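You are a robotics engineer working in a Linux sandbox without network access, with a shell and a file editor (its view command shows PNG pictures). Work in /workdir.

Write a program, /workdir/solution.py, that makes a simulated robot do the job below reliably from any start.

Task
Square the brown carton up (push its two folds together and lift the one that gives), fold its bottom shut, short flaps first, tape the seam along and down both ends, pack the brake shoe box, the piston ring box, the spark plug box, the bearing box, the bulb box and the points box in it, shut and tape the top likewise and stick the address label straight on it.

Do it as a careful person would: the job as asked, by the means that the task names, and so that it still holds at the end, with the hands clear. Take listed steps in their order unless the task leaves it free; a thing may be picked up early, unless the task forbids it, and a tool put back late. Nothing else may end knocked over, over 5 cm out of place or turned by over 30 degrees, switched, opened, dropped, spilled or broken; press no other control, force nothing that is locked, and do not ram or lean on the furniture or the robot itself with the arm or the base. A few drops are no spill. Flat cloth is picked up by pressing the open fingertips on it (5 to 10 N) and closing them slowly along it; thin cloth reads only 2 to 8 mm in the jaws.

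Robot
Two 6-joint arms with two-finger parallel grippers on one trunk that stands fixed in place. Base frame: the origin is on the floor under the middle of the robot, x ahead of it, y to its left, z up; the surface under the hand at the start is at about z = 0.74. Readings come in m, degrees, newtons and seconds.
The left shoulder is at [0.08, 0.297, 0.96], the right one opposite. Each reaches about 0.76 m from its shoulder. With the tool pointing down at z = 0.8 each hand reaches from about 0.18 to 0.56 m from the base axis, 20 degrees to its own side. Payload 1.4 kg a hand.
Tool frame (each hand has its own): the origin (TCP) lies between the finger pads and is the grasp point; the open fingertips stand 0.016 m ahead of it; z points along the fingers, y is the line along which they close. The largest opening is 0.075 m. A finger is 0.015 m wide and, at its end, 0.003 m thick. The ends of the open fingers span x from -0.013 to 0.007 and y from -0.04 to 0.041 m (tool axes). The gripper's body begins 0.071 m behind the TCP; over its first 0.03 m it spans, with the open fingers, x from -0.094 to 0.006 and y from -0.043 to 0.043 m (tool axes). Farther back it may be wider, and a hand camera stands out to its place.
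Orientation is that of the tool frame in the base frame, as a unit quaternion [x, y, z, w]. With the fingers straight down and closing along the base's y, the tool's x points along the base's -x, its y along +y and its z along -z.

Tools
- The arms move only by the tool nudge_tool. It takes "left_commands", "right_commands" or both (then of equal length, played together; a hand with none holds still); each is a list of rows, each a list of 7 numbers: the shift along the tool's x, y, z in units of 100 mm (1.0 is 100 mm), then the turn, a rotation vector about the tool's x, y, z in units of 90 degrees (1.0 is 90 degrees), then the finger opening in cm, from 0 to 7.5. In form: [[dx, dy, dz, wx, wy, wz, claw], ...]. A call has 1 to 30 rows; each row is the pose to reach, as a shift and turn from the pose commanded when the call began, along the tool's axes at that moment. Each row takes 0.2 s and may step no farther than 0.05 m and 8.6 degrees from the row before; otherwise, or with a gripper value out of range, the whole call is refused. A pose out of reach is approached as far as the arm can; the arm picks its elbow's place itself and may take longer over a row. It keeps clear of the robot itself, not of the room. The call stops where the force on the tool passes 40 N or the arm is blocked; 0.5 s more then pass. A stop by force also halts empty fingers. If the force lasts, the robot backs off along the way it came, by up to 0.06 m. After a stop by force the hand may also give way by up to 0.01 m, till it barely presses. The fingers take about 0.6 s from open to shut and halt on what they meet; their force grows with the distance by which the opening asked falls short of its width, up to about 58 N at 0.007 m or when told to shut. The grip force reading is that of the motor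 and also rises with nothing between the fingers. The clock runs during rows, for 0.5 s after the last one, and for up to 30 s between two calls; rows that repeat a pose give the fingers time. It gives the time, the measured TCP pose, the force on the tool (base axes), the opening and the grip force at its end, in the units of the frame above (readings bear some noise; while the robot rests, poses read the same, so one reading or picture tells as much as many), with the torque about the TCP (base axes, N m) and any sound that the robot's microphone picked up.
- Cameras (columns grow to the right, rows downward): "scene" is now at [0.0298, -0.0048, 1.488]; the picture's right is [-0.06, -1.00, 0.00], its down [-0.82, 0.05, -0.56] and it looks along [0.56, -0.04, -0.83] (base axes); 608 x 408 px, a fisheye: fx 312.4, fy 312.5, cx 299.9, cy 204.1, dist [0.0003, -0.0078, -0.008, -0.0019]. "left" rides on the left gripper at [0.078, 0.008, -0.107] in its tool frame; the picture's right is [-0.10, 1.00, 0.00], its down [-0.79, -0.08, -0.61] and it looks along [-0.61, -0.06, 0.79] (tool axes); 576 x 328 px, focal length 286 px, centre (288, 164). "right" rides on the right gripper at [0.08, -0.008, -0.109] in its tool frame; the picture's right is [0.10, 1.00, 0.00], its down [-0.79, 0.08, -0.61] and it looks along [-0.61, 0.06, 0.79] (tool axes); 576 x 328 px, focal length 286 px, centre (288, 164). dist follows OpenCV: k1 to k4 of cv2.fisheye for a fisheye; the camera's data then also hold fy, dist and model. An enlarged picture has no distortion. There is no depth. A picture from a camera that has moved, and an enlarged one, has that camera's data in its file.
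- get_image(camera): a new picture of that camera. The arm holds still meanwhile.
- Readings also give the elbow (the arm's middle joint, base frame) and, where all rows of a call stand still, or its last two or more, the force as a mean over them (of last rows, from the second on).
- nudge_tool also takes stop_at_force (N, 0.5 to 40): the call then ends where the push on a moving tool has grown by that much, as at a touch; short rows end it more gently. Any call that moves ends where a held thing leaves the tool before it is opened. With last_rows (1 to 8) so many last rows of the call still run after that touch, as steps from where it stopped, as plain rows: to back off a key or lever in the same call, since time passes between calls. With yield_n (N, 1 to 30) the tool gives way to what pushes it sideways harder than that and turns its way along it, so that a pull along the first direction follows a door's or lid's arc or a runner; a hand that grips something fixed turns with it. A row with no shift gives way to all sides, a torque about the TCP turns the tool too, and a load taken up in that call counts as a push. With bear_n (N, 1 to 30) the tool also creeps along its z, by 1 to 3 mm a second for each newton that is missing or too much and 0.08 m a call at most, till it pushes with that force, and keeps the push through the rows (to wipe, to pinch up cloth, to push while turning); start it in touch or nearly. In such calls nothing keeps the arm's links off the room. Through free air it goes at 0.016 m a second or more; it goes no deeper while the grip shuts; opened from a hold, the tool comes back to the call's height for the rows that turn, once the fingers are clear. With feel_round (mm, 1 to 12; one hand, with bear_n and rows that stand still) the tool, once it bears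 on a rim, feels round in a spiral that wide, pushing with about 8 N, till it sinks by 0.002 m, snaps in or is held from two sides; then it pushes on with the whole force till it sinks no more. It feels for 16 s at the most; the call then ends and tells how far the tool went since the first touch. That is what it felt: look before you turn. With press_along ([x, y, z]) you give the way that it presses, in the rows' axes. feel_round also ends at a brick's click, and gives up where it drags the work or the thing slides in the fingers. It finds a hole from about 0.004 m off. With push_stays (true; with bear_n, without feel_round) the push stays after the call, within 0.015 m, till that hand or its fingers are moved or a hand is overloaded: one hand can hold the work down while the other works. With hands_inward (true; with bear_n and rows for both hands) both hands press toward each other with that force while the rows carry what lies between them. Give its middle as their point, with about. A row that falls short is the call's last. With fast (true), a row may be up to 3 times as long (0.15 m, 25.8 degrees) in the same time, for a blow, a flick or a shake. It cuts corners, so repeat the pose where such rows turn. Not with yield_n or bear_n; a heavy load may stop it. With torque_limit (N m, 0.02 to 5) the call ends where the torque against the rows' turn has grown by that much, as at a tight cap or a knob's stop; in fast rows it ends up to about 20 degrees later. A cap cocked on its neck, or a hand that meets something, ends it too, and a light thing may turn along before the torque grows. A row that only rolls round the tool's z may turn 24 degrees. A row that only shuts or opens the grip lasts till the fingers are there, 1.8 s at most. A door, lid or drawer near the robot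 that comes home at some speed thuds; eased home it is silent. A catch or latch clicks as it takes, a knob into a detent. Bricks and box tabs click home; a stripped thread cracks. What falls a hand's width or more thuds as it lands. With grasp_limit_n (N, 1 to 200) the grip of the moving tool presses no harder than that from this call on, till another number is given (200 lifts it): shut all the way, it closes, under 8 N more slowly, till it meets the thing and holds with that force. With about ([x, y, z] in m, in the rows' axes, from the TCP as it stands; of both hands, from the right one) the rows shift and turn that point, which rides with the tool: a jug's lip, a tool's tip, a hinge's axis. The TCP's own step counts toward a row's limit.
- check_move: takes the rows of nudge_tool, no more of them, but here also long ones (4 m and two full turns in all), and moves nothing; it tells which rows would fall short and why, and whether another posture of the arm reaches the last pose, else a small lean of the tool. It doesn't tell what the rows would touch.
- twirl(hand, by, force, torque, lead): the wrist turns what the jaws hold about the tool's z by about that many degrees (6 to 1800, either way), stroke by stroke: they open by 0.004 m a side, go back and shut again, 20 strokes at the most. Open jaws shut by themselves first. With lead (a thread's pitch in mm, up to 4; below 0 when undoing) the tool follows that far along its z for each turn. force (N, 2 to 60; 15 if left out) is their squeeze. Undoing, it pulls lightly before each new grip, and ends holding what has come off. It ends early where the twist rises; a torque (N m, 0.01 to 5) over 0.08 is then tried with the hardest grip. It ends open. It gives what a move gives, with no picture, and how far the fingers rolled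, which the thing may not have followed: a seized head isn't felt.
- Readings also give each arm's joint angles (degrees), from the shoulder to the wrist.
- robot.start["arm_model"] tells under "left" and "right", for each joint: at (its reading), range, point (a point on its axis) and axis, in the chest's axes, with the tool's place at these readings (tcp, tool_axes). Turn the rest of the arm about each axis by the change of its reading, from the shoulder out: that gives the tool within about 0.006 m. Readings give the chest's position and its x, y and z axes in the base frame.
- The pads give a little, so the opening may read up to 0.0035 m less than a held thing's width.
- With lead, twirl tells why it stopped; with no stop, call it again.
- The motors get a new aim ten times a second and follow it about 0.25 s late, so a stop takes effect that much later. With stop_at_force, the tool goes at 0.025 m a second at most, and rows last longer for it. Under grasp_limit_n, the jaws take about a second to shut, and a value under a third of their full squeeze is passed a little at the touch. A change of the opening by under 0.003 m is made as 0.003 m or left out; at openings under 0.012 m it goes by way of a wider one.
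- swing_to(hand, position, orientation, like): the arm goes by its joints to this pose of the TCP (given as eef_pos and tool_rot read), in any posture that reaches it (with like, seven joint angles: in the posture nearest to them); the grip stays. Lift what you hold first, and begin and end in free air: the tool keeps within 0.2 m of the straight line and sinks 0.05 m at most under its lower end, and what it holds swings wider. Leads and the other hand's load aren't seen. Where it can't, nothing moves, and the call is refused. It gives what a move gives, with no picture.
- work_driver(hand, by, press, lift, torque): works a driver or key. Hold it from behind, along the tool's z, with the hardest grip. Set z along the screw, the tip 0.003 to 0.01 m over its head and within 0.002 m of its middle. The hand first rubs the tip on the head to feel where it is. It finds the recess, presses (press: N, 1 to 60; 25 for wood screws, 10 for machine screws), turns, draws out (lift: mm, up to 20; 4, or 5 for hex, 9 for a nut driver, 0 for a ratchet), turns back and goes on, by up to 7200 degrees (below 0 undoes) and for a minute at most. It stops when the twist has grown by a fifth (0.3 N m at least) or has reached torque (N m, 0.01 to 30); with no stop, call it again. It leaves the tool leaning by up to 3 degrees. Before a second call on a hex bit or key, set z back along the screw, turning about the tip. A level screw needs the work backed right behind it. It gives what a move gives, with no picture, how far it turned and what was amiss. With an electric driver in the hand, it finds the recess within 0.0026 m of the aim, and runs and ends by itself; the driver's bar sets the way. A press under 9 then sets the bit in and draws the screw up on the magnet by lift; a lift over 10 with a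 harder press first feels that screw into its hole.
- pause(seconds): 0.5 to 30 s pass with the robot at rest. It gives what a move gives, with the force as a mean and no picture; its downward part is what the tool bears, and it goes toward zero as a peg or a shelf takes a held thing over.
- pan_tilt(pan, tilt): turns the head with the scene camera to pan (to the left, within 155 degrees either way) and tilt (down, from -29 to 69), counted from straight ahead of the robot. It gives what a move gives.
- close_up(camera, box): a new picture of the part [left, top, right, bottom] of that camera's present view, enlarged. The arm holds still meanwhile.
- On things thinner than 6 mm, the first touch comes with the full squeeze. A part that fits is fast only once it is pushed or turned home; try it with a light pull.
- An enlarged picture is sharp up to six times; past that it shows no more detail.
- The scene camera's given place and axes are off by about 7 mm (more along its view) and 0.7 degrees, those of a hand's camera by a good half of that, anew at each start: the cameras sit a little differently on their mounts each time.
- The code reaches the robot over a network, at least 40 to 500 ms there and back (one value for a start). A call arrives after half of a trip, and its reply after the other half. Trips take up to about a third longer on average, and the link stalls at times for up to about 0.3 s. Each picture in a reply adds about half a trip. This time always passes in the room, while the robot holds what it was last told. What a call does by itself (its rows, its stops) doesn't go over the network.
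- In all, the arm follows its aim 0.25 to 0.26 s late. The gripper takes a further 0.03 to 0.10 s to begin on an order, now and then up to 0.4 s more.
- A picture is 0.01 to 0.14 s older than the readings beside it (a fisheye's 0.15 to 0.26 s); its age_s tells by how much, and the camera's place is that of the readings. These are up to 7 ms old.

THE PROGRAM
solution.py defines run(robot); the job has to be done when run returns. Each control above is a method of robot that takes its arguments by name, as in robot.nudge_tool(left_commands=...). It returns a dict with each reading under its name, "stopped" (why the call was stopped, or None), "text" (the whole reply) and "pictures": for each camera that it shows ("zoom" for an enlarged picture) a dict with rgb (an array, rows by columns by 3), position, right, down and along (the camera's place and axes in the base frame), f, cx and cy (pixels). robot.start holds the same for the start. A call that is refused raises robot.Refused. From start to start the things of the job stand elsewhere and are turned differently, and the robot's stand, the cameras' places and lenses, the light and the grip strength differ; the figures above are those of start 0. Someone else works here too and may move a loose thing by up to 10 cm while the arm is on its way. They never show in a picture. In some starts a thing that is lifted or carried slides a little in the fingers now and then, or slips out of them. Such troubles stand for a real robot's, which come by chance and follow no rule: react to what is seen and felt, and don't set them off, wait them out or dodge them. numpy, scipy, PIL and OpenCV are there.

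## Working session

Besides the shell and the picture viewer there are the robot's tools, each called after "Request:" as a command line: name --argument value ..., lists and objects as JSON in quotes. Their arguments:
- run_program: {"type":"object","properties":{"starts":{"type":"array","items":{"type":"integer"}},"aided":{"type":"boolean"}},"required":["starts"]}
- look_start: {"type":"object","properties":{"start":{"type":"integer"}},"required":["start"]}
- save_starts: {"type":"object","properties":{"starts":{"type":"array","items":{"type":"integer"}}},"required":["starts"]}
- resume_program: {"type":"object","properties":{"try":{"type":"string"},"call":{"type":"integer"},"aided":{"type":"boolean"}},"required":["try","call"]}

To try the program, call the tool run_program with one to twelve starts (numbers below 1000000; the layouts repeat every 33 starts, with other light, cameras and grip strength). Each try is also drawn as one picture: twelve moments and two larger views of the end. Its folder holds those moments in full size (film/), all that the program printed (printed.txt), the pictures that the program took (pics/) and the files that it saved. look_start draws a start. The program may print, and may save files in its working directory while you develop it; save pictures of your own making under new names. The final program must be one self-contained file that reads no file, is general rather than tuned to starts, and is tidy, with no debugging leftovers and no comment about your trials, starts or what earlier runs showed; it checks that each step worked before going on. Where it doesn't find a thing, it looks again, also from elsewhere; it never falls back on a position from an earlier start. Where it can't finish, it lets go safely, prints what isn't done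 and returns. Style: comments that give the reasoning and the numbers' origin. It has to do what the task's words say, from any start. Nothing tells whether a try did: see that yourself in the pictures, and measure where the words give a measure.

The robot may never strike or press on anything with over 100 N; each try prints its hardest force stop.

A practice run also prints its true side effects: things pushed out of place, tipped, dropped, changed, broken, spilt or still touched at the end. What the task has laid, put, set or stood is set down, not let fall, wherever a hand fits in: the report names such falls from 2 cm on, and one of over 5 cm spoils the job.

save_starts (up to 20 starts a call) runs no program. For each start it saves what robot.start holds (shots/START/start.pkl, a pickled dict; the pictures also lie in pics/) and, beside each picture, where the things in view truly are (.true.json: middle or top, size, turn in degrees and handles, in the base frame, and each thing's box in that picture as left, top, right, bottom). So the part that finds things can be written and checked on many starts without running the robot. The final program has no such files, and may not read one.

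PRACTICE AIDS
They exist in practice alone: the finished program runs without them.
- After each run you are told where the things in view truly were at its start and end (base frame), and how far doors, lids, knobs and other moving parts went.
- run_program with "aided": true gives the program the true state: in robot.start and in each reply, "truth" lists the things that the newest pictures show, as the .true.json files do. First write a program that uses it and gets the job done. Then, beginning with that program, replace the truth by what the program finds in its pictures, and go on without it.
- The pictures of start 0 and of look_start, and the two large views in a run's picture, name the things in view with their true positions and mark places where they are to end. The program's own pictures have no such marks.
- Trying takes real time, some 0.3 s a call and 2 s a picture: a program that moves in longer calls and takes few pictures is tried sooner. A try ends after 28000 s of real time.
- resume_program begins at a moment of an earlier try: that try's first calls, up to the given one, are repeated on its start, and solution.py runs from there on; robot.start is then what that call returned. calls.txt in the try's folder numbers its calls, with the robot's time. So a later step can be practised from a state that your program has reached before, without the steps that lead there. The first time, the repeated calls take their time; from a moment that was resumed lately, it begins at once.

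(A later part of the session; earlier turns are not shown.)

```bash
cd /workdir; cat src/i_tape.py
```

```text
# ------------------------------------------------------------------------------------------- tape

GUN_TILTS, TAPING_TILT = np.arange(0, 41, 5), 15  # of the fingers on the handle


def gun_grasps(gun, reverse, tilts):
    """Fingertip points and tool axes on the handle, from above.

    The gun lies pointing away from the robot, and can only be taken with the hand's body towards
    the roller. To tape, the wrist needs the reverse grasp; so the gun is parked crosswise, where
    both are in reach, and taken anew. With the body over the roll, the hand has to keep back.
    """
    axes = rot(Y, -np.asarray(tilts, float)) @ DOWN @ rot(Z, 180 * reverse)
    along = [-0.046 if reverse else np.interp(tilt, (0, 25), (-0.066, -0.048)) for tilt in tilts]
    return gun.origin + grid(along, [-0.016], [-0.021]).T @ gun.axes.T, gun.axes @ axes


def gun_ease(bench, gun, reverse, things):
    tilts = [TAPING_TILT] if reverse else GUN_TILTS
    return bench.ease_from_above(bench.right, *gun_grasps(gun, reverse, tilts), things, 0.06)


def parking_room(bench, gun, things):
    """How far a lying gun keeps from the things, the turning carton and the table's edge."""
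    spheres = gun.points()
    return min(min(thing.gap(spheres).min() for thing in things),
               (norm(spheres[:, :2] - bench.spot[:2]) - spheres[:, 3]).min() - 0.14,
               gun.centre[0] - bench.eyes.edge - 0.04)


def parking_place(bench):
    """A place for the gun, out of the carton's way, where both grasps are in reach."""
    things = bench.things(bench.items[GUN], bench.carton)
    here, options = gun_ease(bench, bench.items[GUN], False, things), []
    for x, y, yaw in grid(np.arange(bench.eyes.edge + 0.02, bench.eyes.edge + 0.22, 0.015),
                          np.arange(-0.4, -0.12, 0.015), range(-110, -39, 5)).T:
        gun = Gun(vec(x, y, Gun.HEIGHT), rot(Z, yaw))
        if (room := parking_room(bench, gun, things)) > 0:
            ease = min(np.minimum(here, gun_ease(bench, gun, False, things)).max(),
                       gun_ease(bench, gun, True, things)[0])
            options.append((min(ease, 1.3) + min(room / 0.03, 1.3) + min(ease, room / 0.02, 1), gun))
    if not options:
        raise Trouble("there is no room to park the tape gun")
    return max(options, key=lambda option: option[0])[1]


def take_gun(bench, reverse, tilt):
    arm, gun = bench.right, bench.items[GUN]
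    (tip,), (axes,) = gun_grasps(gun, reverse, [tilt])
    bench.descend(arm, GUN, Goal(tip, axes, 0.06))
    gripped = (gun.at(Gun.GRIP) - arm.tip) @ axes * (1, 0, 1)  # the jaws centre the handle
    held = Gun(gripped - axes.T @ gun.axes @ Gun.GRIP, axes.T @ gun.axes)
    bench.lift(arm, Load(GUN, held, gun, Gun.HANDLE, Gun.WEIGHT, held.at(Gun.ROLLER)), 200)


def move_gun(bench, place):
    """Carry the gun to a place, with the hand's body over the roll."""
    gun = bench.items[GUN]
    ease = np.minimum(*(gun_ease(bench, at, False, bench.things(gun)) for at in (gun, place)))
    take_gun(bench, False, GUN_TILTS[np.argmax(np.minimum(ease, 1) - 0.005 * abs(GUN_TILTS - 20))])
    bench.gun_home = bench.gun_home or gun
    bench.put_down(bench.right, place)
    bench.rest()
    if shifted(place, bench.see(GUN), 0.025, 12, 360):
        raise Trouble("the tape gun is not where it was put")


def lay_tape(bench):
    """Run the tape up the far end wall, along the seam and down the near one, and cut it."""
    rig, left, right = bench.rig, bench.left, bench.right
    carton = bench.see_carton()
    across, ahead = carton.axes[:, 0], carton.axes[:, 1]
    reach = Gun.ROLLER_RADIUS + CARD / 2  # from the fold lines to the roller's axle

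    def gun_goal(along, above, lean):
        """The gun stands on its roller, with the handle leaning forwards."""
        axes = carton.axes @ rot(X, -lean) @ np.column_stack([-Z, -Y, -X])
        return right.holding(Gun(carton.at(0, along, above) - axes @ Gun.ROLLER, axes))

    def roll(along, above, lean, forward=0, down=0, step=0.006, hold=0):
        """Move the roller, pushing so; gives where along and how far above the top it has got."""
        free = [across] + [ahead] * (not forward) + [Z] * (not down)
        right.trim = sum(direction * (direction @ right.trim) for direction in free)
        goal = replace(gun_goal(along, above, lean), push=forward * ahead - down * Z)
        rig.move({right: goal}, step=step, turn=3, hold=hold)
        right.correct(free, gain=0.5)
        return ((right.contact() - carton.at(0, 0, 0)) @ carton.axes)[1:]

    def straddle(along, above, jaws, force=0):
        return Goal(carton.at(0, along, 0.003 + above), carton.axes @ tilted(-90, 42, 0), jaws,
                    -force * Z)

    def steady(out, above, force=0):
        return Goal(carton.at(0.052 + out, 0.03, 0.003 + above), tilted(-85, 49, -118), 0, -force * Z)

    def stuck():
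        """Whether the tape has been heard to rip off the roll since this was last asked."""
        sounds, rig.heard = rig.heard, []
        heard.extend(sounds)
        return "rip" in sounds

    bench.go({right: gun_goal(-LONG - 0.05, 0.035, 0)})
    bench.check_hold(right)
    gripped = right.load
    held = bench.eyes.seek("the tape gun", bench.eyes.held_gun, right, gripped.thing)
    right.load = replace(gripped, thing=held, contact=held.at(Gun.ROLLER))
    # The open left hand straddles the seam and presses both long flaps shut.
    bench.approach({left: straddle(0.06, 0.08, WIDE)})
    rig.move({left: [straddle(0.06, 0.05, WIDE), straddle(0.06, 0, WIDE, 10)]}, step=0.008, hold=2)
    rig.move({left: straddle(0.06, 0, 0.035, 13)}, hold=5)
    carton = bench.carton = replace(carton, flaps=np.full(4, 90.0))

    heard, rig.heard = [], []
    roll(-LONG - 0.04, -0.04, -3, step=0.015, hold=1)
    # The gun's side plate lifts the roller off a wall towards which the handle leans by 5 degrees.
    for lean, force in ((-3, 3), (-7, 4), (-11, 5)):
        roll(-LONG - reach - 0.015, -0.05, lean)
        roll(-LONG - reach - 0.008, -0.05, lean)
        wall = roll(-LONG - reach, -0.05, lean, forward=force, hold=3)[0]
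        if stuck():
            break
    else:
        raise Trouble("the tape does not take on the wall")
    # The tape parts where the roller skips 2.5 cm, and the arm gives by 17 mm a newton this way.
    # So it pushes only lightly as it goes up, in small steps, until the wall gives out.
    along, above = roll(wall, -0.02, lean, forward=force)
    for height in np.arange(-0.014, 0.035, 0.004):
        if along < wall + 0.005:
            along, above = roll(wall, height, lean, forward=1.7)
    for _ in range(4):  # pressed down before its axle is over the top, it would catch
        if along < wall + reach - 0.002:
            above += 0.002
            along = roll(wall + reach, above, lean, forward=1)[0]
    roll(max(along, wall + reach + 0.008), above, lean, down=3)
    for along in np.linspace(wall + 0.04, 0, 4):
        top = roll(along, above, np.interp(along, (-0.1, 0), (0, 5)), down=4.5)[1]
    # The tape now holds the flaps; the left hand moves aside and holds the carton instead.
    rig.move({left: [straddle(0.06, 0, 0.035), straddle(0.11, 0.04, 0.035)]}, step=0.012)
    rig.move({left: straddle(0.11, 0.04, 0).moved(0.08 * across)})
    bench.go({left: steady(0.02, 0.04)})
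    rig.move({left: [steady(0, 0), steady(0, 0, 16)]}, step=0.008)
    # The handle leans ever farther forwards, so that the roller can reach down the near wall.
    # At 54 degrees, the side plate would lift it off the top.
    for along in np.arange(0.015, 0.091, 0.015):
        top = above = roll(along, top, 5 + 420 * along, down=4.5)[1]
    for aim in np.arange(0.096, 0.16, 0.005):  # it feels its way over the corner
        if above > top - 0.01:
            along, above = roll(aim, top, 43, down=3.5)
    for _ in range(3):  # until its axle is below the edge; or else it would roll up again
        if above > top - 0.018:
            above = roll(along, top - 0.022, 46, hold=1)[1]
    wall = roll(along, min(above, top - 0.022), 48, forward=-4.5, hold=1)[0]
    stuck()
    for depth in (0.036, 0.049, 0.062):  # any deeper, and the gun's frame lifts the roller off
        roll(wall, top - depth, 54, forward=-5, step=0.004)
    whole = stuck() and "snap" not in heard
    # Drawn away from the wall by 0.1, the tape is cut.
    for away in np.arange(0.004, 0.13, 0.02):
        roll(wall + away, -0.06 + 0.3 * away, 54 - 300 * away)
    rig.move({left: [steady(0, 0.005), steady(0.06, 0.05)]}, step=0.012)
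    roll(LONG + 0.1, 0.06, 10, step=0.02)
    right.load = gripped
    bench.rest(left)
    if not whole:
        raise Trouble("the tape has not been laid in one piece")


def tape(bench):
    # At this yaw the right arm reaches the seam's far end, and the gun passes the left shoulder.
    yaw = np.interp(bench.spot[0], (0.41, 0.45), (63, 59))
    slide(bench, replace(bench.carton, centre=bench.spot, yaw=yaw))
    gun = bench.see(GUN)
    if not bench.gun_home or gun_ease(bench, gun, True, bench.things(gun))[0] < 0.3:
        move_gun(bench, parking_place(bench))
    take_gun(bench, True, TAPING_TILT)
    lay_tape(bench)
    bench.put_down(bench.right, bench.right.load.source)
    bench.rest()
    if bench.see_carton().flaps[::2].min() < 70:
        raise Trouble("the tape does not hold the flaps")
    bench.carton = replace(bench.carton, flaps=np.full(4, 90.0), taped=True)


def return_gun(bench):
    if shifted(bench.gun_home, bench.see(GUN), 0.025, 12, 360):
        move_gun(bench, bench.gun_home)
```

```bash
cd /workdir; cat src/b_arm.py
```

```text
# ------------------------------------------------------------------------------------------- arms

# Joint ranges and link lengths are those of robot.start["arm_model"], less 2 degrees at each stop.
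# The elbow (third joint) is straight at 13.8 degrees; bent to 24, it costs only 2 mm of reach.
JOINT_LOW = vec(-146, -86, 24, -86, 4, -116)
JOINT_HIGH = vec(171, 116, 173, 86, 176, 116)
UPPER_ARM, FOREARM, FOREARM_KINK, WRIST_LINK = 0.264, 0.25224, 13.761, 0.074
TIP_AHEAD = 0.016  # the fingertips stand this far ahead of the TCP
TIP_TO_WRIST = vec(-0.044, 0, -0.1823)  # in tool axes
STIFFNESS = vec(80, 80, 80, 10, 10, 10)  # N m per radian: how the joints give under a steady push
WIDE = 0.075  # largest opening
TOOL_DOWN = vec(0, 25, 105, 50, 90, 0)  # a posture in the middle of the work
STAND = Block(np.zeros(3), np.eye(3), vec(0.182, 0.45, 0.862))  # check_move keeps the hands out


def slack(q):
    """Degrees left to the nearest joint stop; negative if a posture can't be taken."""
    return np.minimum(q - JOINT_LOW, JOINT_HIGH - q).min(-1)


@lru_cache
def hand_spheres(opening, camera_side):
    """The gripper in tool axes about the fingertips: wedge fingers, body, wrist, camera stalk."""
    spheres = []
    for z, back, thick in ((0, -0.006, 0.003), (-0.012, -0.015, 0.004), (-0.024, -0.025, 0.006),
                           (-0.036, -0.035, 0.01), (-0.049, -0.048, 0.014), (-0.061, -0.07, 0.019),
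                           (-0.072, -0.094, 0.023)):
        spheres += [(x, side * (opening / 2 + thick), z, 0)
                    for x in np.linspace(back, 0.006, 3) for side in (-1, 1)]
    for x, side in product((-0.094, -0.044, 0.006), (-1, 0, 1)):
        spheres += [(x, side * max(0.043, opening / 2 + 0.026), -0.082, 0),
                    (x, side * 0.043, -0.111, 0)]
    spheres += [(-0.044, 0, z, 0.03) for z in (-0.096, -0.126, -0.151)]
    spheres += [(0.086, 0.008 * camera_side, -0.138, 0.0135),
                (0.05, 0, -0.14, 0.007), (0.02, 0, -0.14, 0.007)]
    return np.array(spheres)


@dataclass
class Goal:
    """Where the fingertips are wanted, the opening (None keeps it), and the force to exert."""

    tip: np.ndarray
    axes: np.ndarray
    jaws: float = None
    push: np.ndarray = field(default_factory=lambda: np.zeros(3))

    def moved(self, by, **changes):
        return replace(self, tip=self.tip + by, **changes)


@dataclass
class Load:
    """What a hand holds, in tool axes about the fingertips."""

    name: str
    thing: object
    source: object = None  # the thing as it lay before, in the base frame
    width: float = 0.0  # between the jaws
    weight: float = 0.0
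    contact: np.ndarray = field(default_factory=lambda: np.zeros(3))  # where a push acts


class Arm:
    """Kinematics and state of one arm. Poses are those of the point between the fingertips."""

    def __init__(self, name):
        self.name = name
        self.side = 1 if name == "left" else -1
        self.base = vec(0.06, 0.3 * self.side, 0.96)
        self.flange = np.array([[1, 0, 0], [0, 0, -self.side], [0, self.side, 0]], float)
        self.trim = np.zeros(3)  # added to every aim, against friction and sag
        self.offsets, self.shift = np.zeros(6), np.zeros(3)  # true minus read: joints, base
        self.load = None
        self.tip = self.axes = self.joints = self.opening = None  # readings
        self.aim = self.sent = None  # the goal last asked for, and the pose sent for it

    def calibrate(self, offsets, shift):
        """Take joint offsets into account. The readings are nearly right with the tool pointing
        down, so the base is shifted to make up for the offsets there, and then by shift more."""
        self.offsets, self.shift = offsets, np.zeros(3)
        self.shift = shift + self.chain(TOOL_DOWN, raw=True)[0] - self.chain(TOOL_DOWN)[0]

    def read(self, reply):
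        axes = Rotation.from_quat(reply[self.name + "_tool_rot"]).as_matrix()
        tip = reply[self.name + "_eef_pos"] + axes[:, 2] * TIP_AHEAD
        self.joints = self.inverse(tip + self.shift, axes) + self.offsets
        self.tip, self.axes = self.chain(self.joints)[:2]
        self.opening = reply[self.name + "_opening"]

    def resync(self):
        """After a stop of either arm the robot takes the measured pose for the commanded one."""
        jaws = self.aim.jaws if self.aim else self.opening
        self.aim = Goal(self.tip, self.axes, jaws)
        self.sent = Goal(*self.chain(self.joints, raw=True)[:2], jaws)
        self.trim = np.zeros(3)

    def with_jaws(self, goal):
        return replace(goal, jaws=self.aim.jaws) if goal.jaws is None else goal

    def chain(self, q, raw=False):
        """For joint readings (one set or a stack): tip, tool axes, joint points and joint axes.
        With raw, as the robot itself reckons them."""
        base = self.base if raw else self.base + self.shift
        q = np.moveaxis(q if raw else q + self.offsets, -1, 0)
        swivel = rot(Z, -self.side * q[0])
        up, across = swivel[..., 2], swivel[..., 1]
        upper, fore, link = (swivel @ rot(Y, a) for a in
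                             (q[1], q[1] + q[2] - FOREARM_KINK, q[1] + q[2] + q[3]))
        shoulder = base + 0.02 * swivel[..., 0]
        elbow = shoulder + UPPER_ARM * upper[..., 2]
        cuff = elbow + FOREARM * fore[..., 2]
        wrist = cuff + WRIST_LINK * link[..., 2]
        axes = link @ rot(X, -self.side * q[4]) @ self.flange @ rot(Z, -self.side * q[5])
        points = [base + 0 * wrist, shoulder, elbow, cuff, wrist, wrist]
        hinges = [-self.side * up, across, across, across, -self.side * link[..., 0],
                  -self.side * axes[..., 2]]
        return wrist - axes @ TIP_TO_WRIST, axes, np.stack(points, -2), np.stack(hinges, -2)

    def inverse(self, tip, axes):
        """Joint readings for a pose or a stack. Out of reach, the elbow comes out below its range."""
        reach = tip + axes @ TIP_TO_WRIST - self.base - self.shift
        swivel = bearing(reach)
        local = rot(Z, -swivel) @ axes
        pitch = np.degrees(np.arctan2(local[..., 0, 2], local[..., 2, 2]))
        out = norm(reach[..., :2]) - 0.02 - WRIST_LINK * sin(pitch)
        up = reach[..., 2] - WRIST_LINK * cos(pitch)
        bend = (out**2 + up**2 - UPPER_ARM**2 - FOREARM**2) / (2 * UPPER_ARM * FOREARM)
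        elbow = np.degrees(np.arccos(np.clip(bend, -1, 1)))
        lift = np.degrees(np.arctan2(out, up)
                          - np.arctan2(FOREARM * sin(elbow), UPPER_ARM + FOREARM * cos(elbow)))
        elbow = elbow + FOREARM_KINK - 170 * np.maximum(0, bend - 1)
        wrist = np.degrees(np.arccos(np.clip(-self.side * local[..., 1, 2], -1, 1)))
        roll = bearing((rot(Y, -pitch) @ local)[..., 0, :])
        return np.stack([-self.side * swivel, lift, elbow, wrap(pitch - lift - elbow), wrist,
                         self.side * roll], -1) - self.offsets

    def solve(self, tip, axes):
        """Joint angles within range. If need be the tool leans, so that the tip stays on target."""
        q = self.inverse(tip, axes)
        start = np.clip(q, JOINT_LOW, JOINT_HIGH)
        if np.array_equal(q, start):
            return q

        def miss(joints):
            there, held, _, _ = self.chain(joints)
            return np.r_[(there - tip) * 1e4, turn_between(axes, held)]  # 1 mm counts as 10 degrees

        return least_squares(miss, start, bounds=(JOINT_LOW - 1e-6, JOINT_HIGH + 1e-6), xtol=1e-4).x

    def command(self, goal):
        """The pose to send, so that the soft joints end up at the goal and exert its push."""
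        q = self.solve(goal.tip + self.trim, goal.axes)
        tip, axes, points, hinges = self.chain(q)
        forces = [(tip, goal.push)]
        if self.load:
            forces = [(tip + axes @ self.load.contact, goal.push),
                      (tip + axes @ self.load.thing.centre, Z * self.load.weight)]
        torque = sum((hinges * np.cross(at - points, force)).sum(1) for at, force in forces)
        q = np.clip(q + np.degrees(torque / STIFFNESS), JOINT_LOW, JOINT_HIGH)
        return Goal(*self.chain(q, raw=True)[:2], goal.jaws)

    def spheres(self, q, opening=None):
        """The hand, its load and then, as the last 13, the links, for one or more postures."""
        tip, axes, points, hinges = self.chain(q)
        hand = hand_spheres(self.aim.jaws if opening is None else opening, self.side)
        if self.load:
            hand = np.vstack([hand, self.load.thing.points()])
        _, shoulder, elbow, cuff, wrist, _ = np.moveaxis(points, -2, 0)
        links = [wrist, wrist + hinges[..., 4, :] * self.side * 0.05, cuff]
        links += [lerp(a, b, t) for a, b in ((cuff, elbow), (elbow, shoulder))
                  for t in (0.2, 0.4, 0.6, 0.8, 1)]
        centres = np.concatenate([tip[..., None, :] + hand[:, :3] @ np.swapaxes(axes, -1, -2),
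                                  np.stack(links, -2)], -2)
        radii = np.r_[hand[:, 3], 0.035, 0.035, [0.046] * 6, [0.05] * 5]
        return np.concatenate([centres, centres[..., :1] * 0 + radii[:, None]], -1)

    def contact(self, pose=None):
        """The working point (the fingertips, or that of a held tool) in a pose or as read."""
        pose = pose or self
        return pose.tip + pose.axes @ self.load.contact if self.load else pose.tip

    def holding(self, place):
        """The goal that brings what is held to a place."""
        axes = place.axes @ self.load.thing.axes.T
        return Goal(place.centre - axes @ self.load.thing.centre, axes, 0)

    def holds(self):
        """The pads give, so the opening reads up to 3.5 mm less than the width."""
        return -0.007 < self.opening - self.load.width < 0.004

    def correct(self, along=np.eye(3), gain=0.7):
        """Trim away the present position error along those directions in which nothing touches."""
        error = self.contact(self.aim) - self.contact()
        for direction in along:
            self.trim = self.trim + gain * direction * np.clip(error @ direction, -0.012, 0.012)
        self.trim = np.clip(self.trim, -0.02, 0.02)
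        return max(abs(error @ direction) for direction in along)


class Rig:
    """Both arms: straight moves in contact, and planned moves through free air."""

    def __init__(self, robot):
        self.robot = robot
        self.left, self.right = self.arms = Arm("left"), Arm("right")
        self.heard = []
        self.adrift = False
        self.random = np.random.default_rng(0)
        self.read(robot.start)
        for arm in self.arms:
            arm.resync()

    def read(self, reply):
        if "left_eef_pos" in reply:
            for arm in self.arms:
                arm.read(reply)
        for line in reply["text"].splitlines():
            if line.startswith("heard:"):
                self.heard += line[6:].replace(",", " ").split()
        return reply

    def pause(self, seconds):
        self.read(self.robot.pause(seconds=seconds))

    def anchor(self, arm):
        """Rows are relative, and a stop leaves their origin some mm in doubt. This move is not."""
        pose = arm.sent
        self.read(self.robot.swing_to(
            hand=arm.name, position=(pose.tip - TIP_AHEAD * pose.axes[:, 2]).tolist(),
            orientation=Rotation.from_matrix(pose.axes).as_quat().tolist()))

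    def send(self, poses, **options):
        """Play lists of poses {arm: [Goal]} together, split into the rows and calls allowed."""
        rows = {arm: [arm.sent] for arm in poses}
        for k in range(len(next(iter(poses.values())))):
            legs = {arm: (rows[arm][-1], poses[arm][k]) for arm in poses}
            count = max(steps(*leg, 0.035, 7.5) for leg in legs.values())
            for arm, leg in legs.items():
                rows[arm] += [blend(*leg, (i + 1) / count) for i in range(count)]
        for first in range(1, len(next(iter(rows.values()))), 30):
            commands = {arm.name + "_commands": [row(arm.sent, p) for p in path[first:first + 30]]
                        for arm, path in rows.items()}
            reply = self.read(self.robot.nudge_tool(**commands, **options))
            for arm, path in rows.items():
                arm.sent = path[first:first + 30][-1]
            if reply["stopped"] or "out of reach" in reply["text"]:
                for arm in self.arms:
                    arm.resync()
                self.adrift = True
                raise Trouble(reply["stopped"] or "a pose was out of reach")

    def move(self, paths, step=0.02, turn=6, hold=0, **options):
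        """Straight lines through {arm: goal or list of goals}; step and turn are per 0.2 s row."""
        paths = {arm: path if isinstance(path, list) else [path] for arm, path in paths.items()}
        poses = {arm: [] for arm in paths}
        for goals in zip(*paths.values()):
            goals = [arm.with_jaws(goal) for arm, goal in zip(paths, goals)]
            count = max(steps(arm.aim, goal, step, turn) for arm, goal in zip(paths, goals))
            for arm, goal in zip(paths, goals):
                poses[arm] += [arm.command(blend(arm.aim, goal, (i + 1) / count))
                               for i in range(count)]
                arm.aim = goal
        self.send({arm: path + path[-1:] * hold for arm, path in poses.items()}, **options)

    def settle(self, *arms, within=0.0015):
        """Trim the arms onto their aims; they have to be in free air."""
        for _ in range(4):
            if max(arm.correct() for arm in arms) < within:
                break
            self.move({arm: arm.aim for arm in arms}, hold=1)

    def grip(self, arm, opening, force=200):
        self.move({arm: replace(arm.aim, jaws=opening)}, hold=4, grasp_limit_n=force)

    def other(self, arm):
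        return self.right if arm is self.left else self.left

    def clearance(self, arm, q, things, opening=None):
        return self.gaps(arm, q, things, opening).min(0)

    def gaps(self, arm, q, things, opening):
        """The arm's distances to the table, each of the things, its stand and the other arm."""
        body = arm.spheres(q, opening)
        hand = body[..., :-13, :]
        gaps = [body[..., 2] - body[..., 3] - TABLE] + [thing.gap(body) for thing in things]
        gaps.append(STAND.gap(hand[..., :len(hand_spheres(0, arm.side)), :]))
        gaps.append(norm(hand[..., :2]) - hand[..., 3] - 0.09)  # the head's mast
        gaps.append(norm(hand[..., :2] - arm.base[:2]) - hand[..., 3] - 0.075)  # own shoulder
        gaps.append(apart(body, self.other(arm).spheres(self.other(arm).joints)[::2]))
        return np.array([gap.min(-1) for gap in gaps])

    def route(self, arm, start, end, things, opening):
        """Postures from start to end that keep 2 cm off everything, or less near the two ends."""
        ends = np.array([start, end])
        tips, gaps = arm.chain(ends)[0], self.gaps(arm, ends, things, opening)

        def free(a, b):
            q = np.linspace(a, b, int(abs(b - a).max() / 2.5) + 2)
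            needed = (gaps[:, None] - 0.003 + 0.2 * cdist(arm.chain(q)[0], tips)).min(-1)
            return (self.gaps(arm, q, things, opening) >= np.minimum(needed, 0.02)).all()

        if free(start, end):
            return [start, end]
        # Grow a random tree from either end, each node kept as the path that leads to it.
        trees = [[[start]], [[end]]]
        for k in range(2000):
            own, other = trees[k % 2], trees[1 - k % 2]
            path = own[self.random.integers(len(own))]
            q = np.clip(path[-1] + self.random.normal(0, 1, 6) * vec(9, 9, 9, 12, 12, 15),
                        JOINT_LOW, JOINT_HIGH)
            if not free(path[-1], q):
                continue
            own.append(path + [q])
            nearest = min(other, key=lambda p: norm(p[-1] - q))
            if free(q, nearest[-1]):
                path = (own[-1] + nearest[::-1])[::-1 if k % 2 else 1]
                short, i = [start], 0
                while i < len(path) - 1:
                    i = next(j for j in range(len(path) - 1, i, -1)
                             if j == i + 1 or free(path[i], path[j]))
                    short.append(path[i])
                return short
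        raise Trouble(f"no free way for the {arm.name} arm")

    def way(self, arm, goal, things):
        """One posture a row on the way to a goal, no part of the hand faster than 0.14 m/s."""
        start, end = arm.solve(arm.aim.tip, arm.aim.axes), arm.solve(goal.tip, goal.axes)
        route = self.route(arm, start, end, things, max(goal.jaws, arm.aim.jaws))
        postures = []
        for a, b in zip(route, route[1:]):
            swept = norm(np.diff(arm.spheres(np.linspace(a, b, 5))[..., :3], axis=0)).sum(0).max()
            count = int(max(swept / 0.028, abs(b - a).max() / 7)) + 1
            postures += list(np.linspace(a, b, count + 1)[1:])
        return postures

    def travel(self, goals, things):
        """Go to {arm: goal} through free air; both at once unless they would come near each other."""
        goals = {arm: arm.with_jaws(goal) for arm, goal in goals.items()}
        ways = {arm: self.way(arm, goal, things) for arm, goal in goals.items()}
        count = max(map(len, ways.values())) + 1
        ways = {arm: way + way[-1:] * (count - len(way)) for arm, way in ways.items()}
        if len(ways) == 2:
            bodies = zip(*(arm.spheres(np.array(way)) for arm, way in ways.items()))
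            if min(apart(a, b).min() for a, b in bodies) < 0.02:
                for arm, goal in goals.items():
                    self.travel({arm: goal}, things)
                return
        for arm, goal in goals.items():
            arm.aim, arm.trim = goal, np.zeros(3)
        self.send({arm: [arm.command(Goal(*arm.chain(q)[:2], arm.aim.jaws)) for q in way]
                   for arm, way in ways.items()})


def apart(spheres, others):
    """Distances between two arms, less 0.012 for the parts that the spheres leave out."""
    distances = cdist(spheres[..., :3].reshape(-1, 3), others[:, :3]) - others[:, 3]
    return distances.min(1).reshape(spheres.shape[:-1]) - spheres[..., 3] - 0.012


def steps(a, b, step, turn):
    """How many rows it takes from one goal to the next; a force builds up by 3 N a row."""
    return int(max(norm(b.tip - a.tip) / step, norm(turn_between(a.axes, b.axes)) / turn,
                   norm(b.push - a.push) / 3) - 1e-6) + 1


def blend(a, b, t):
    return Goal(lerp(a.tip, b.tip, t), a.axes @ turned(turn_between(a.axes, b.axes) * t), b.jaws,
                lerp(a.push, b.push, t))


def row(origin, pose):
    """A pose as a row of nudge_tool: the TCP's shift in 0.1 m, the turn in 90 degrees, cm."""
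    shift = pose.tip - origin.tip - (pose.axes[:, 2] - origin.axes[:, 2]) * TIP_AHEAD
    return [*(shift @ origin.axes * 10).tolist(),
            *(turn_between(origin.axes, pose.axes) / 90).tolist(),
            float(np.clip(pose.jaws, 0, WIDE) * 100)]
```

```bash
cd /workdir; cat src/f_bench.py src/k_run.py
```

```text
# ------------------------------------------------------------------------------------------ bench

# High and to the sides, where the arms hide nothing on the table.
REST = {"left": vec(-15, 0, 80, 45, 90, 0), "right": vec(0, 0, 80, 45, 90, 0)}
# Whatever lies about on the table unnoticed stays below this layer.
CLUTTER = Block(vec(0.6, 0, TABLE), np.eye(3), vec(0.42, 1, 0.035))


class Bench:
    """The robot at the table, and what it knows of the things on it."""

    def __init__(self, robot):
        self.rig = Rig(robot)
        self.left, self.right = self.arms = self.rig.arms
        self.eyes = Eyes(self.rig)
        self.fixtures = [wall_at(-0.385)]  # until the wall is seen: just beyond the right shoulder
        self.items = {}  # the gun and the boxes by name, while they lie on the table
        self.carton = self.label = self.feeder = None
        self.spot = self.gun_home = None

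    def loose(self, *without):
        return [thing for thing in (self.carton, self.feeder, *self.items.values())
                if thing and not any(thing is other for other in without)]

    def things(self, *without):
        return self.fixtures + [block for thing in self.loose(*without) for block in thing.blocks()]

    def boxes(self):
        return [name for name in BOXES if name in self.items]

    def go(self, goals):
        self.rig.travel(goals, self.things() + [CLUTTER])

    def rest(self, *arms):
        self.go({arm: Goal(*arm.chain(REST[arm.name])[:2]) for arm in arms or self.arms})

    def ease(self, arm, tips, axes, things, opening):
        """How easy poses are to take: 1 with 8 degrees left in each joint and 6 mm of room."""
        q = arm.inverse(tips, axes)
        ease = slack(q) / 8
        if (ok := ease > 0).any():
            ease[ok] = np.minimum(ease[ok], self.rig.clearance(arm, q[ok], things, opening) / 0.006)
        return ease

    def ease_from_above(self, arm, tips, axes, things, opening):
        return np.minimum(*(self.ease(arm, tips + up * Z, axes, things, opening) for up in (0, 0.06)))

    def see_carton(self, *guesses):
        others = [part for thing in self.items.values() for part in thing.parts()]
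        self.carton = self.eyes.seek("the carton", self.eyes.carton, guesses or [self.carton], others)
        return self.carton

    def glance(self, name):
        """The gun or a box near where it was, or None."""
        thing = self.items.get(name)
        if name == GUN:
            return self.eyes.gun(thing.origin)
        return thing and self.eyes.box(name, thing, self.loose(thing))

    def see(self, name):
        def find():
            others = self.loose(self.items.get(name))
            return self.glance(name) or name != GUN and self.eyes.boxes([name], others).get(name)

        self.items[name] = self.eyes.seek("the " + name, find)
        return self.items[name]

    def approach(self, goals):
        """Bring the hands next to the carton, and make sure that it is still there."""
        before = self.carton
        self.go(goals)
        self.rig.settle(*goals)
        if shifted(before, self.see_carton()):
            raise Trouble("the carton has moved")
        self.carton = before  # the view without the arms in it was the better one

    def descend(self, arm, name, goal):
        """Bring a hand down to the gun or a box, having made sure that it is still there."""
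        rig, before = self.rig, self.items[name]
        period = 360 if name == GUN else 90
        self.go({arm: goal.moved(0.07 * Z)})
        seen = self.glance(name)
        if not seen or shifted(before, seen, 0.009, 10, period):  # or else the hand hides it
            self.rest(arm)
            if shifted(before, self.see(name), 0.004, 5, period):
                raise Trouble(f"the {name} has moved")
            self.go({arm: goal.moved(0.07 * Z)})
        # If the hand does not get down, a finger stands on the thing; so it tries to either side.
        for aside in (0, 0.007, -0.007, 0.013, -0.013):
            there = goal.moved(aside * goal.axes[:, 1])
            rig.move({arm: there.moved(0.04 * Z)}, step=0.015)
            rig.settle(arm)
            for _ in range(3):
                rig.move({arm: there}, step=0.008, hold=1)
                if arm.correct() < 0.002:
                    break
            if arm.tip[2] < there.tip[2] + 0.006:
                return
            arm.trim = np.zeros(3)
            rig.move({arm: there.moved(0.04 * Z)}, step=0.015)
        raise Trouble(f"the hand does not get down to the {name}")

    def lift(self, arm, load, force):
        """Shut the jaws on a thing and lift it."""
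        jaws = arm.aim.jaws
        self.rig.grip(arm, 0, force)
        arm.load = load
        if not arm.holds():
            self.let_go(arm, jaws)
            raise Trouble(f"the {load.name} is not in the hand")
        del self.items[load.name]
        self.rig.move({arm: arm.aim.moved(0.075 * Z)}, step=0.012)
        self.check_hold(arm)

    def lost(self, arm):
        """Whether the gun or box has left the hand. The search for it starts where it lay."""
        if arm.load and arm.load.source and not arm.holds():
            self.items[arm.load.name], arm.load = arm.load.source, None
            return True
        return False

    def check_hold(self, arm):
        name = arm.load.name
        if self.lost(arm):
            raise Trouble(f"the {name} has slipped out of the hand")

    def let_go(self, arm, opening):
        self.rig.grip(arm, opening)
        arm.load = None

    def put_down(self, arm, place):
        rig, load, goal = self.rig, arm.load, arm.holding(place)
        self.go({arm: goal.moved(0.07 * Z)})
        self.check_hold(arm)
        rig.move({arm: goal.moved(0.025 * Z)}, step=0.015)
        rig.settle(arm)
        rig.move({arm: goal.moved(0.002 * Z)}, step=0.006, hold=1)
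        arm.load = replace(load, weight=0)  # the hand sinks until the table bears the thing
        rig.move({arm: goal.moved(-0.002 * Z)}, hold=1)
        self.let_go(arm, min(WIDE, load.width + 0.026))
        self.items[load.name] = place
        rig.move({arm: arm.aim.moved(0.08 * Z)})

    def back_off(self):
        """Stop pushing, draw the hands away, put back what they hold, and go to rest."""
        for arm in self.arms:
            arm.trim = np.zeros(3)
        self.rig.move({arm: Goal(arm.tip, arm.axes) for arm in self.arms}, hold=2)
        for arm in self.arms:
            self.lost(arm)
        for arm, _ in product(self.arms, range(6)):
            if self.rig.clearance(arm, arm.joints, self.things()) < 0.015:
                away = 0.02 * (Z - arm.axes[:, 2])
                self.rig.move({arm: arm.aim.moved(away)}, step=0.01)
        for arm in sorted(self.arms, key=lambda arm: bool(arm.load)):
            if arm.load and arm.load.source:
                self.put_down(arm, arm.load.source)
            self.rest(arm)
            if self.rig.adrift:
                self.rig.anchor(arm)
        self.rig.adrift = False

    def attempt(self, action, *args, tries=4):
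        """Do action(bench, *args); after trouble, back off and begin it anew."""
        troubled = False
        for left in reversed(range(tries)):
            try:
                if troubled:
                    self.back_off()
                return action(self, *args)
            except (Trouble, self.rig.robot.Refused) as trouble:
                if not left:
                    raise Trouble(trouble) from trouble
                print(f"{trouble}; trying again")
                troubled = True


def survey(bench):
    """Find everything. Where to look first follows from the table's near edge and its right end."""
    eyes = bench.eyes
    eyes.seek("the carton", eyes.balance)
    eyes.seek("the instruction card", eyes.room)
    corner = vec(eyes.edge, eyes.wall, 0)
    bench.see_carton(bench.carton or Tube(corner + vec(0.15, 0.58, 0), 0, 0))
    bench.label = eyes.seek("the label", eyes.label, corner + vec(0.33, 0.1, 0), LABEL_HEIGHT, 0.5)
    bench.feeder = feeder_of(bench.label)
    bench.items = eyes.boxes(BOXES, [bench.carton])
    bench.items[GUN] = eyes.seek("the tape gun", eyes.gun, corner + vec(0.22, 0.22, Gun.HEIGHT))
    for name in BOXES.keys() - bench.items.keys():
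        bench.see(name)
    bench.fixtures = [wall_at(eyes.wall), eyes.card, *eyes.clutter(bench.loose())]
    # Both arms work best at x = 0.41 straight ahead; the carton has to stay on the table as it
    # is turned there, and clear of the gun.
    bench.spot = vec(np.clip(0.41, eyes.edge + 0.105, eyes.edge + 0.19),
                     max(0.03, beside_gun(bench) + 0.16), 0)


def beside_gun(bench):
    return max(block.corners()[:, 1].max() for block in bench.items[GUN].blocks())


def touch_table(bench, arm, axes):
    """Set the shut fingertips on a free part of the table; False if there is none in reach."""
    tips = grid(np.arange(bench.eyes.edge + 0.03, 0.66, 0.02), np.arange(-0.42, 0.43, 0.02),
                [TABLE + 0.04]).T
    # Judged 4 cm higher, things and all, so that the table itself does not count. Until now the
    # hand's place is in doubt by 1.5 cm.
    things = [Block(thing.centre + 0.04 * Z, thing.axes, thing.half + 0.008) for thing in bench.things()]
    ease = np.minimum(bench.ease(arm, tips, axes, things, 0) / 4,
                      slack(arm.inverse(tips - 0.06 * Z, axes)) / 15)
    best = np.argmax(np.minimum(ease, 1) - 0.5 * norm(tips[:, :2] - (0.42, 0.1 * arm.side)))
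    if ease[best] < 0.7:
        return False
    bench.go({arm: Goal(tips[best] + 0.02 * Z, axes, 0)})
    # Aimed 18 mm below the table, the fingers touch it for certain, with about 3 N.
    bench.rig.move({arm: Goal(tips[best] - 0.02 * Z, axes)}, step=0.012)
    bench.rig.move({arm: Goal(tips[best] - 0.058 * Z, axes)}, step=0.005, hold=2)
    return True


def calibrate(bench):
    """Bring the head camera and both arms into agreement with each other and with the table.

    Each hand shows its fingertips to the camera in several postures, and touches the table in
    some. Least squares then gives the camera's mounting error and each arm's joint offsets.
    """
    rig, eyes = bench.rig, bench.eyes
    sights, touches = [], []

    def show(arm):
        if seen := eyes.fingertip(arm):
            sights.append((arm, arm.joints, *seen))

    for arm in bench.arms:
        side = arm.side
        for towards, tilt, roll in ((-20, 10, 0), (-90, 48, -60), (-10, 36, 0)):
            if touch_table(bench, arm, tilted(towards * side, tilt, roll * side)):
                touches.append((arm, arm.joints))
                show(arm)
                rig.move({arm: arm.aim.moved(0.08 * Z)})
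        for along, height, tilt, roll in ((0.1, 0.84, 50, -130), (-0.04, 0.86, 55, -40),
                                          (0.06, 0.98, 55, -100)):
            # On the line from the camera to the carton, the fingers stand out against it.
            behind = bench.carton.at(-0.03, along * side - 0.075, TABLE)
            tip = lerp(behind, eyes.head["position"],
                       (height - TABLE) / (eyes.head["position"][2] - TABLE))
            bench.go({arm: Goal(tip, tilted(-80 * side, tilt, roll * side), 0)})
            show(arm)
        bench.rest(arm)

    def misfit(x):
        """In standard deviations: 1 mm for a measurement, and for the unknowns what the robot's
        description leads one to expect. Only the first wrist joint is off by whole degrees."""
        eyes.mount = x[:6] * vec(0.005, 0.005, 0.007, 0.45, 0.45, 0.45)
        for arm, p in zip(bench.arms, x[6:].reshape(2, 8)):
            arm.calibrate(np.r_[p[:5] * vec(0.4, 0.4, 0.4, 3, 1), 0], p[5:] * 0.002)
        errors = []
        for arm, q, view, pixel in sights:
            view.remount(eyes.mount)
            tip = arm.chain(q)[0]
            errors += list((view.project(tip) - pixel) / view.scale(tip))
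        for arm, q in touches:
            tip, axes, _, _ = arm.chain(q)
            errors.append(tip[2] + (FINGERS @ axes[2]).min() - TABLE)
        return np.r_[np.array(errors) / 0.001, x]

    if min(sum(sight[0] is arm for sight in sights) for arm in bench.arms) < 3:
        raise Trouble("the fingertips were not seen often enough")
    misfit(least_squares(misfit, np.zeros(22), loss="soft_l1", f_scale=2).x)


def get_ready(bench):
    bench.rest()
    survey(bench)
    calibrate(bench)
    survey(bench)


# -------------------------------------------------------------------------------------------- job

STEPS = (
    ("looking over the table", get_ready),
    ("making room", make_room),
    ("squaring the carton", square),
    ("standing it on its top", stand_on_top),
    ("folding the short bottom flaps", fold_short_flaps),
    ("folding the long bottom flaps", fold_long_flaps),
    ("taping the bottom", tape),
    ("laying the carton down", lay_down),
    ("standing it upright", stand_upright),
    ("packing the boxes", pack),
    ("folding the short top flaps", fold_short_flaps),
    ("folding the long top flaps", fold_long_flaps),
    ("taping the top", tape),
    ("sticking on the label", stick_label),
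    ("putting the tape gun back", return_gun),
)


def run(robot):
    bench = Bench(robot)
    for number, (_, step) in enumerate(STEPS):
        try:
            bench.attempt(step)
        except Trouble as trouble:
            print(f"Stopped: {trouble}. Not done:", ", ".join(what for what, _ in STEPS[number:]))
            with suppress(Trouble, robot.Refused):
                bench.back_off()
            return
    print("Done.")
```

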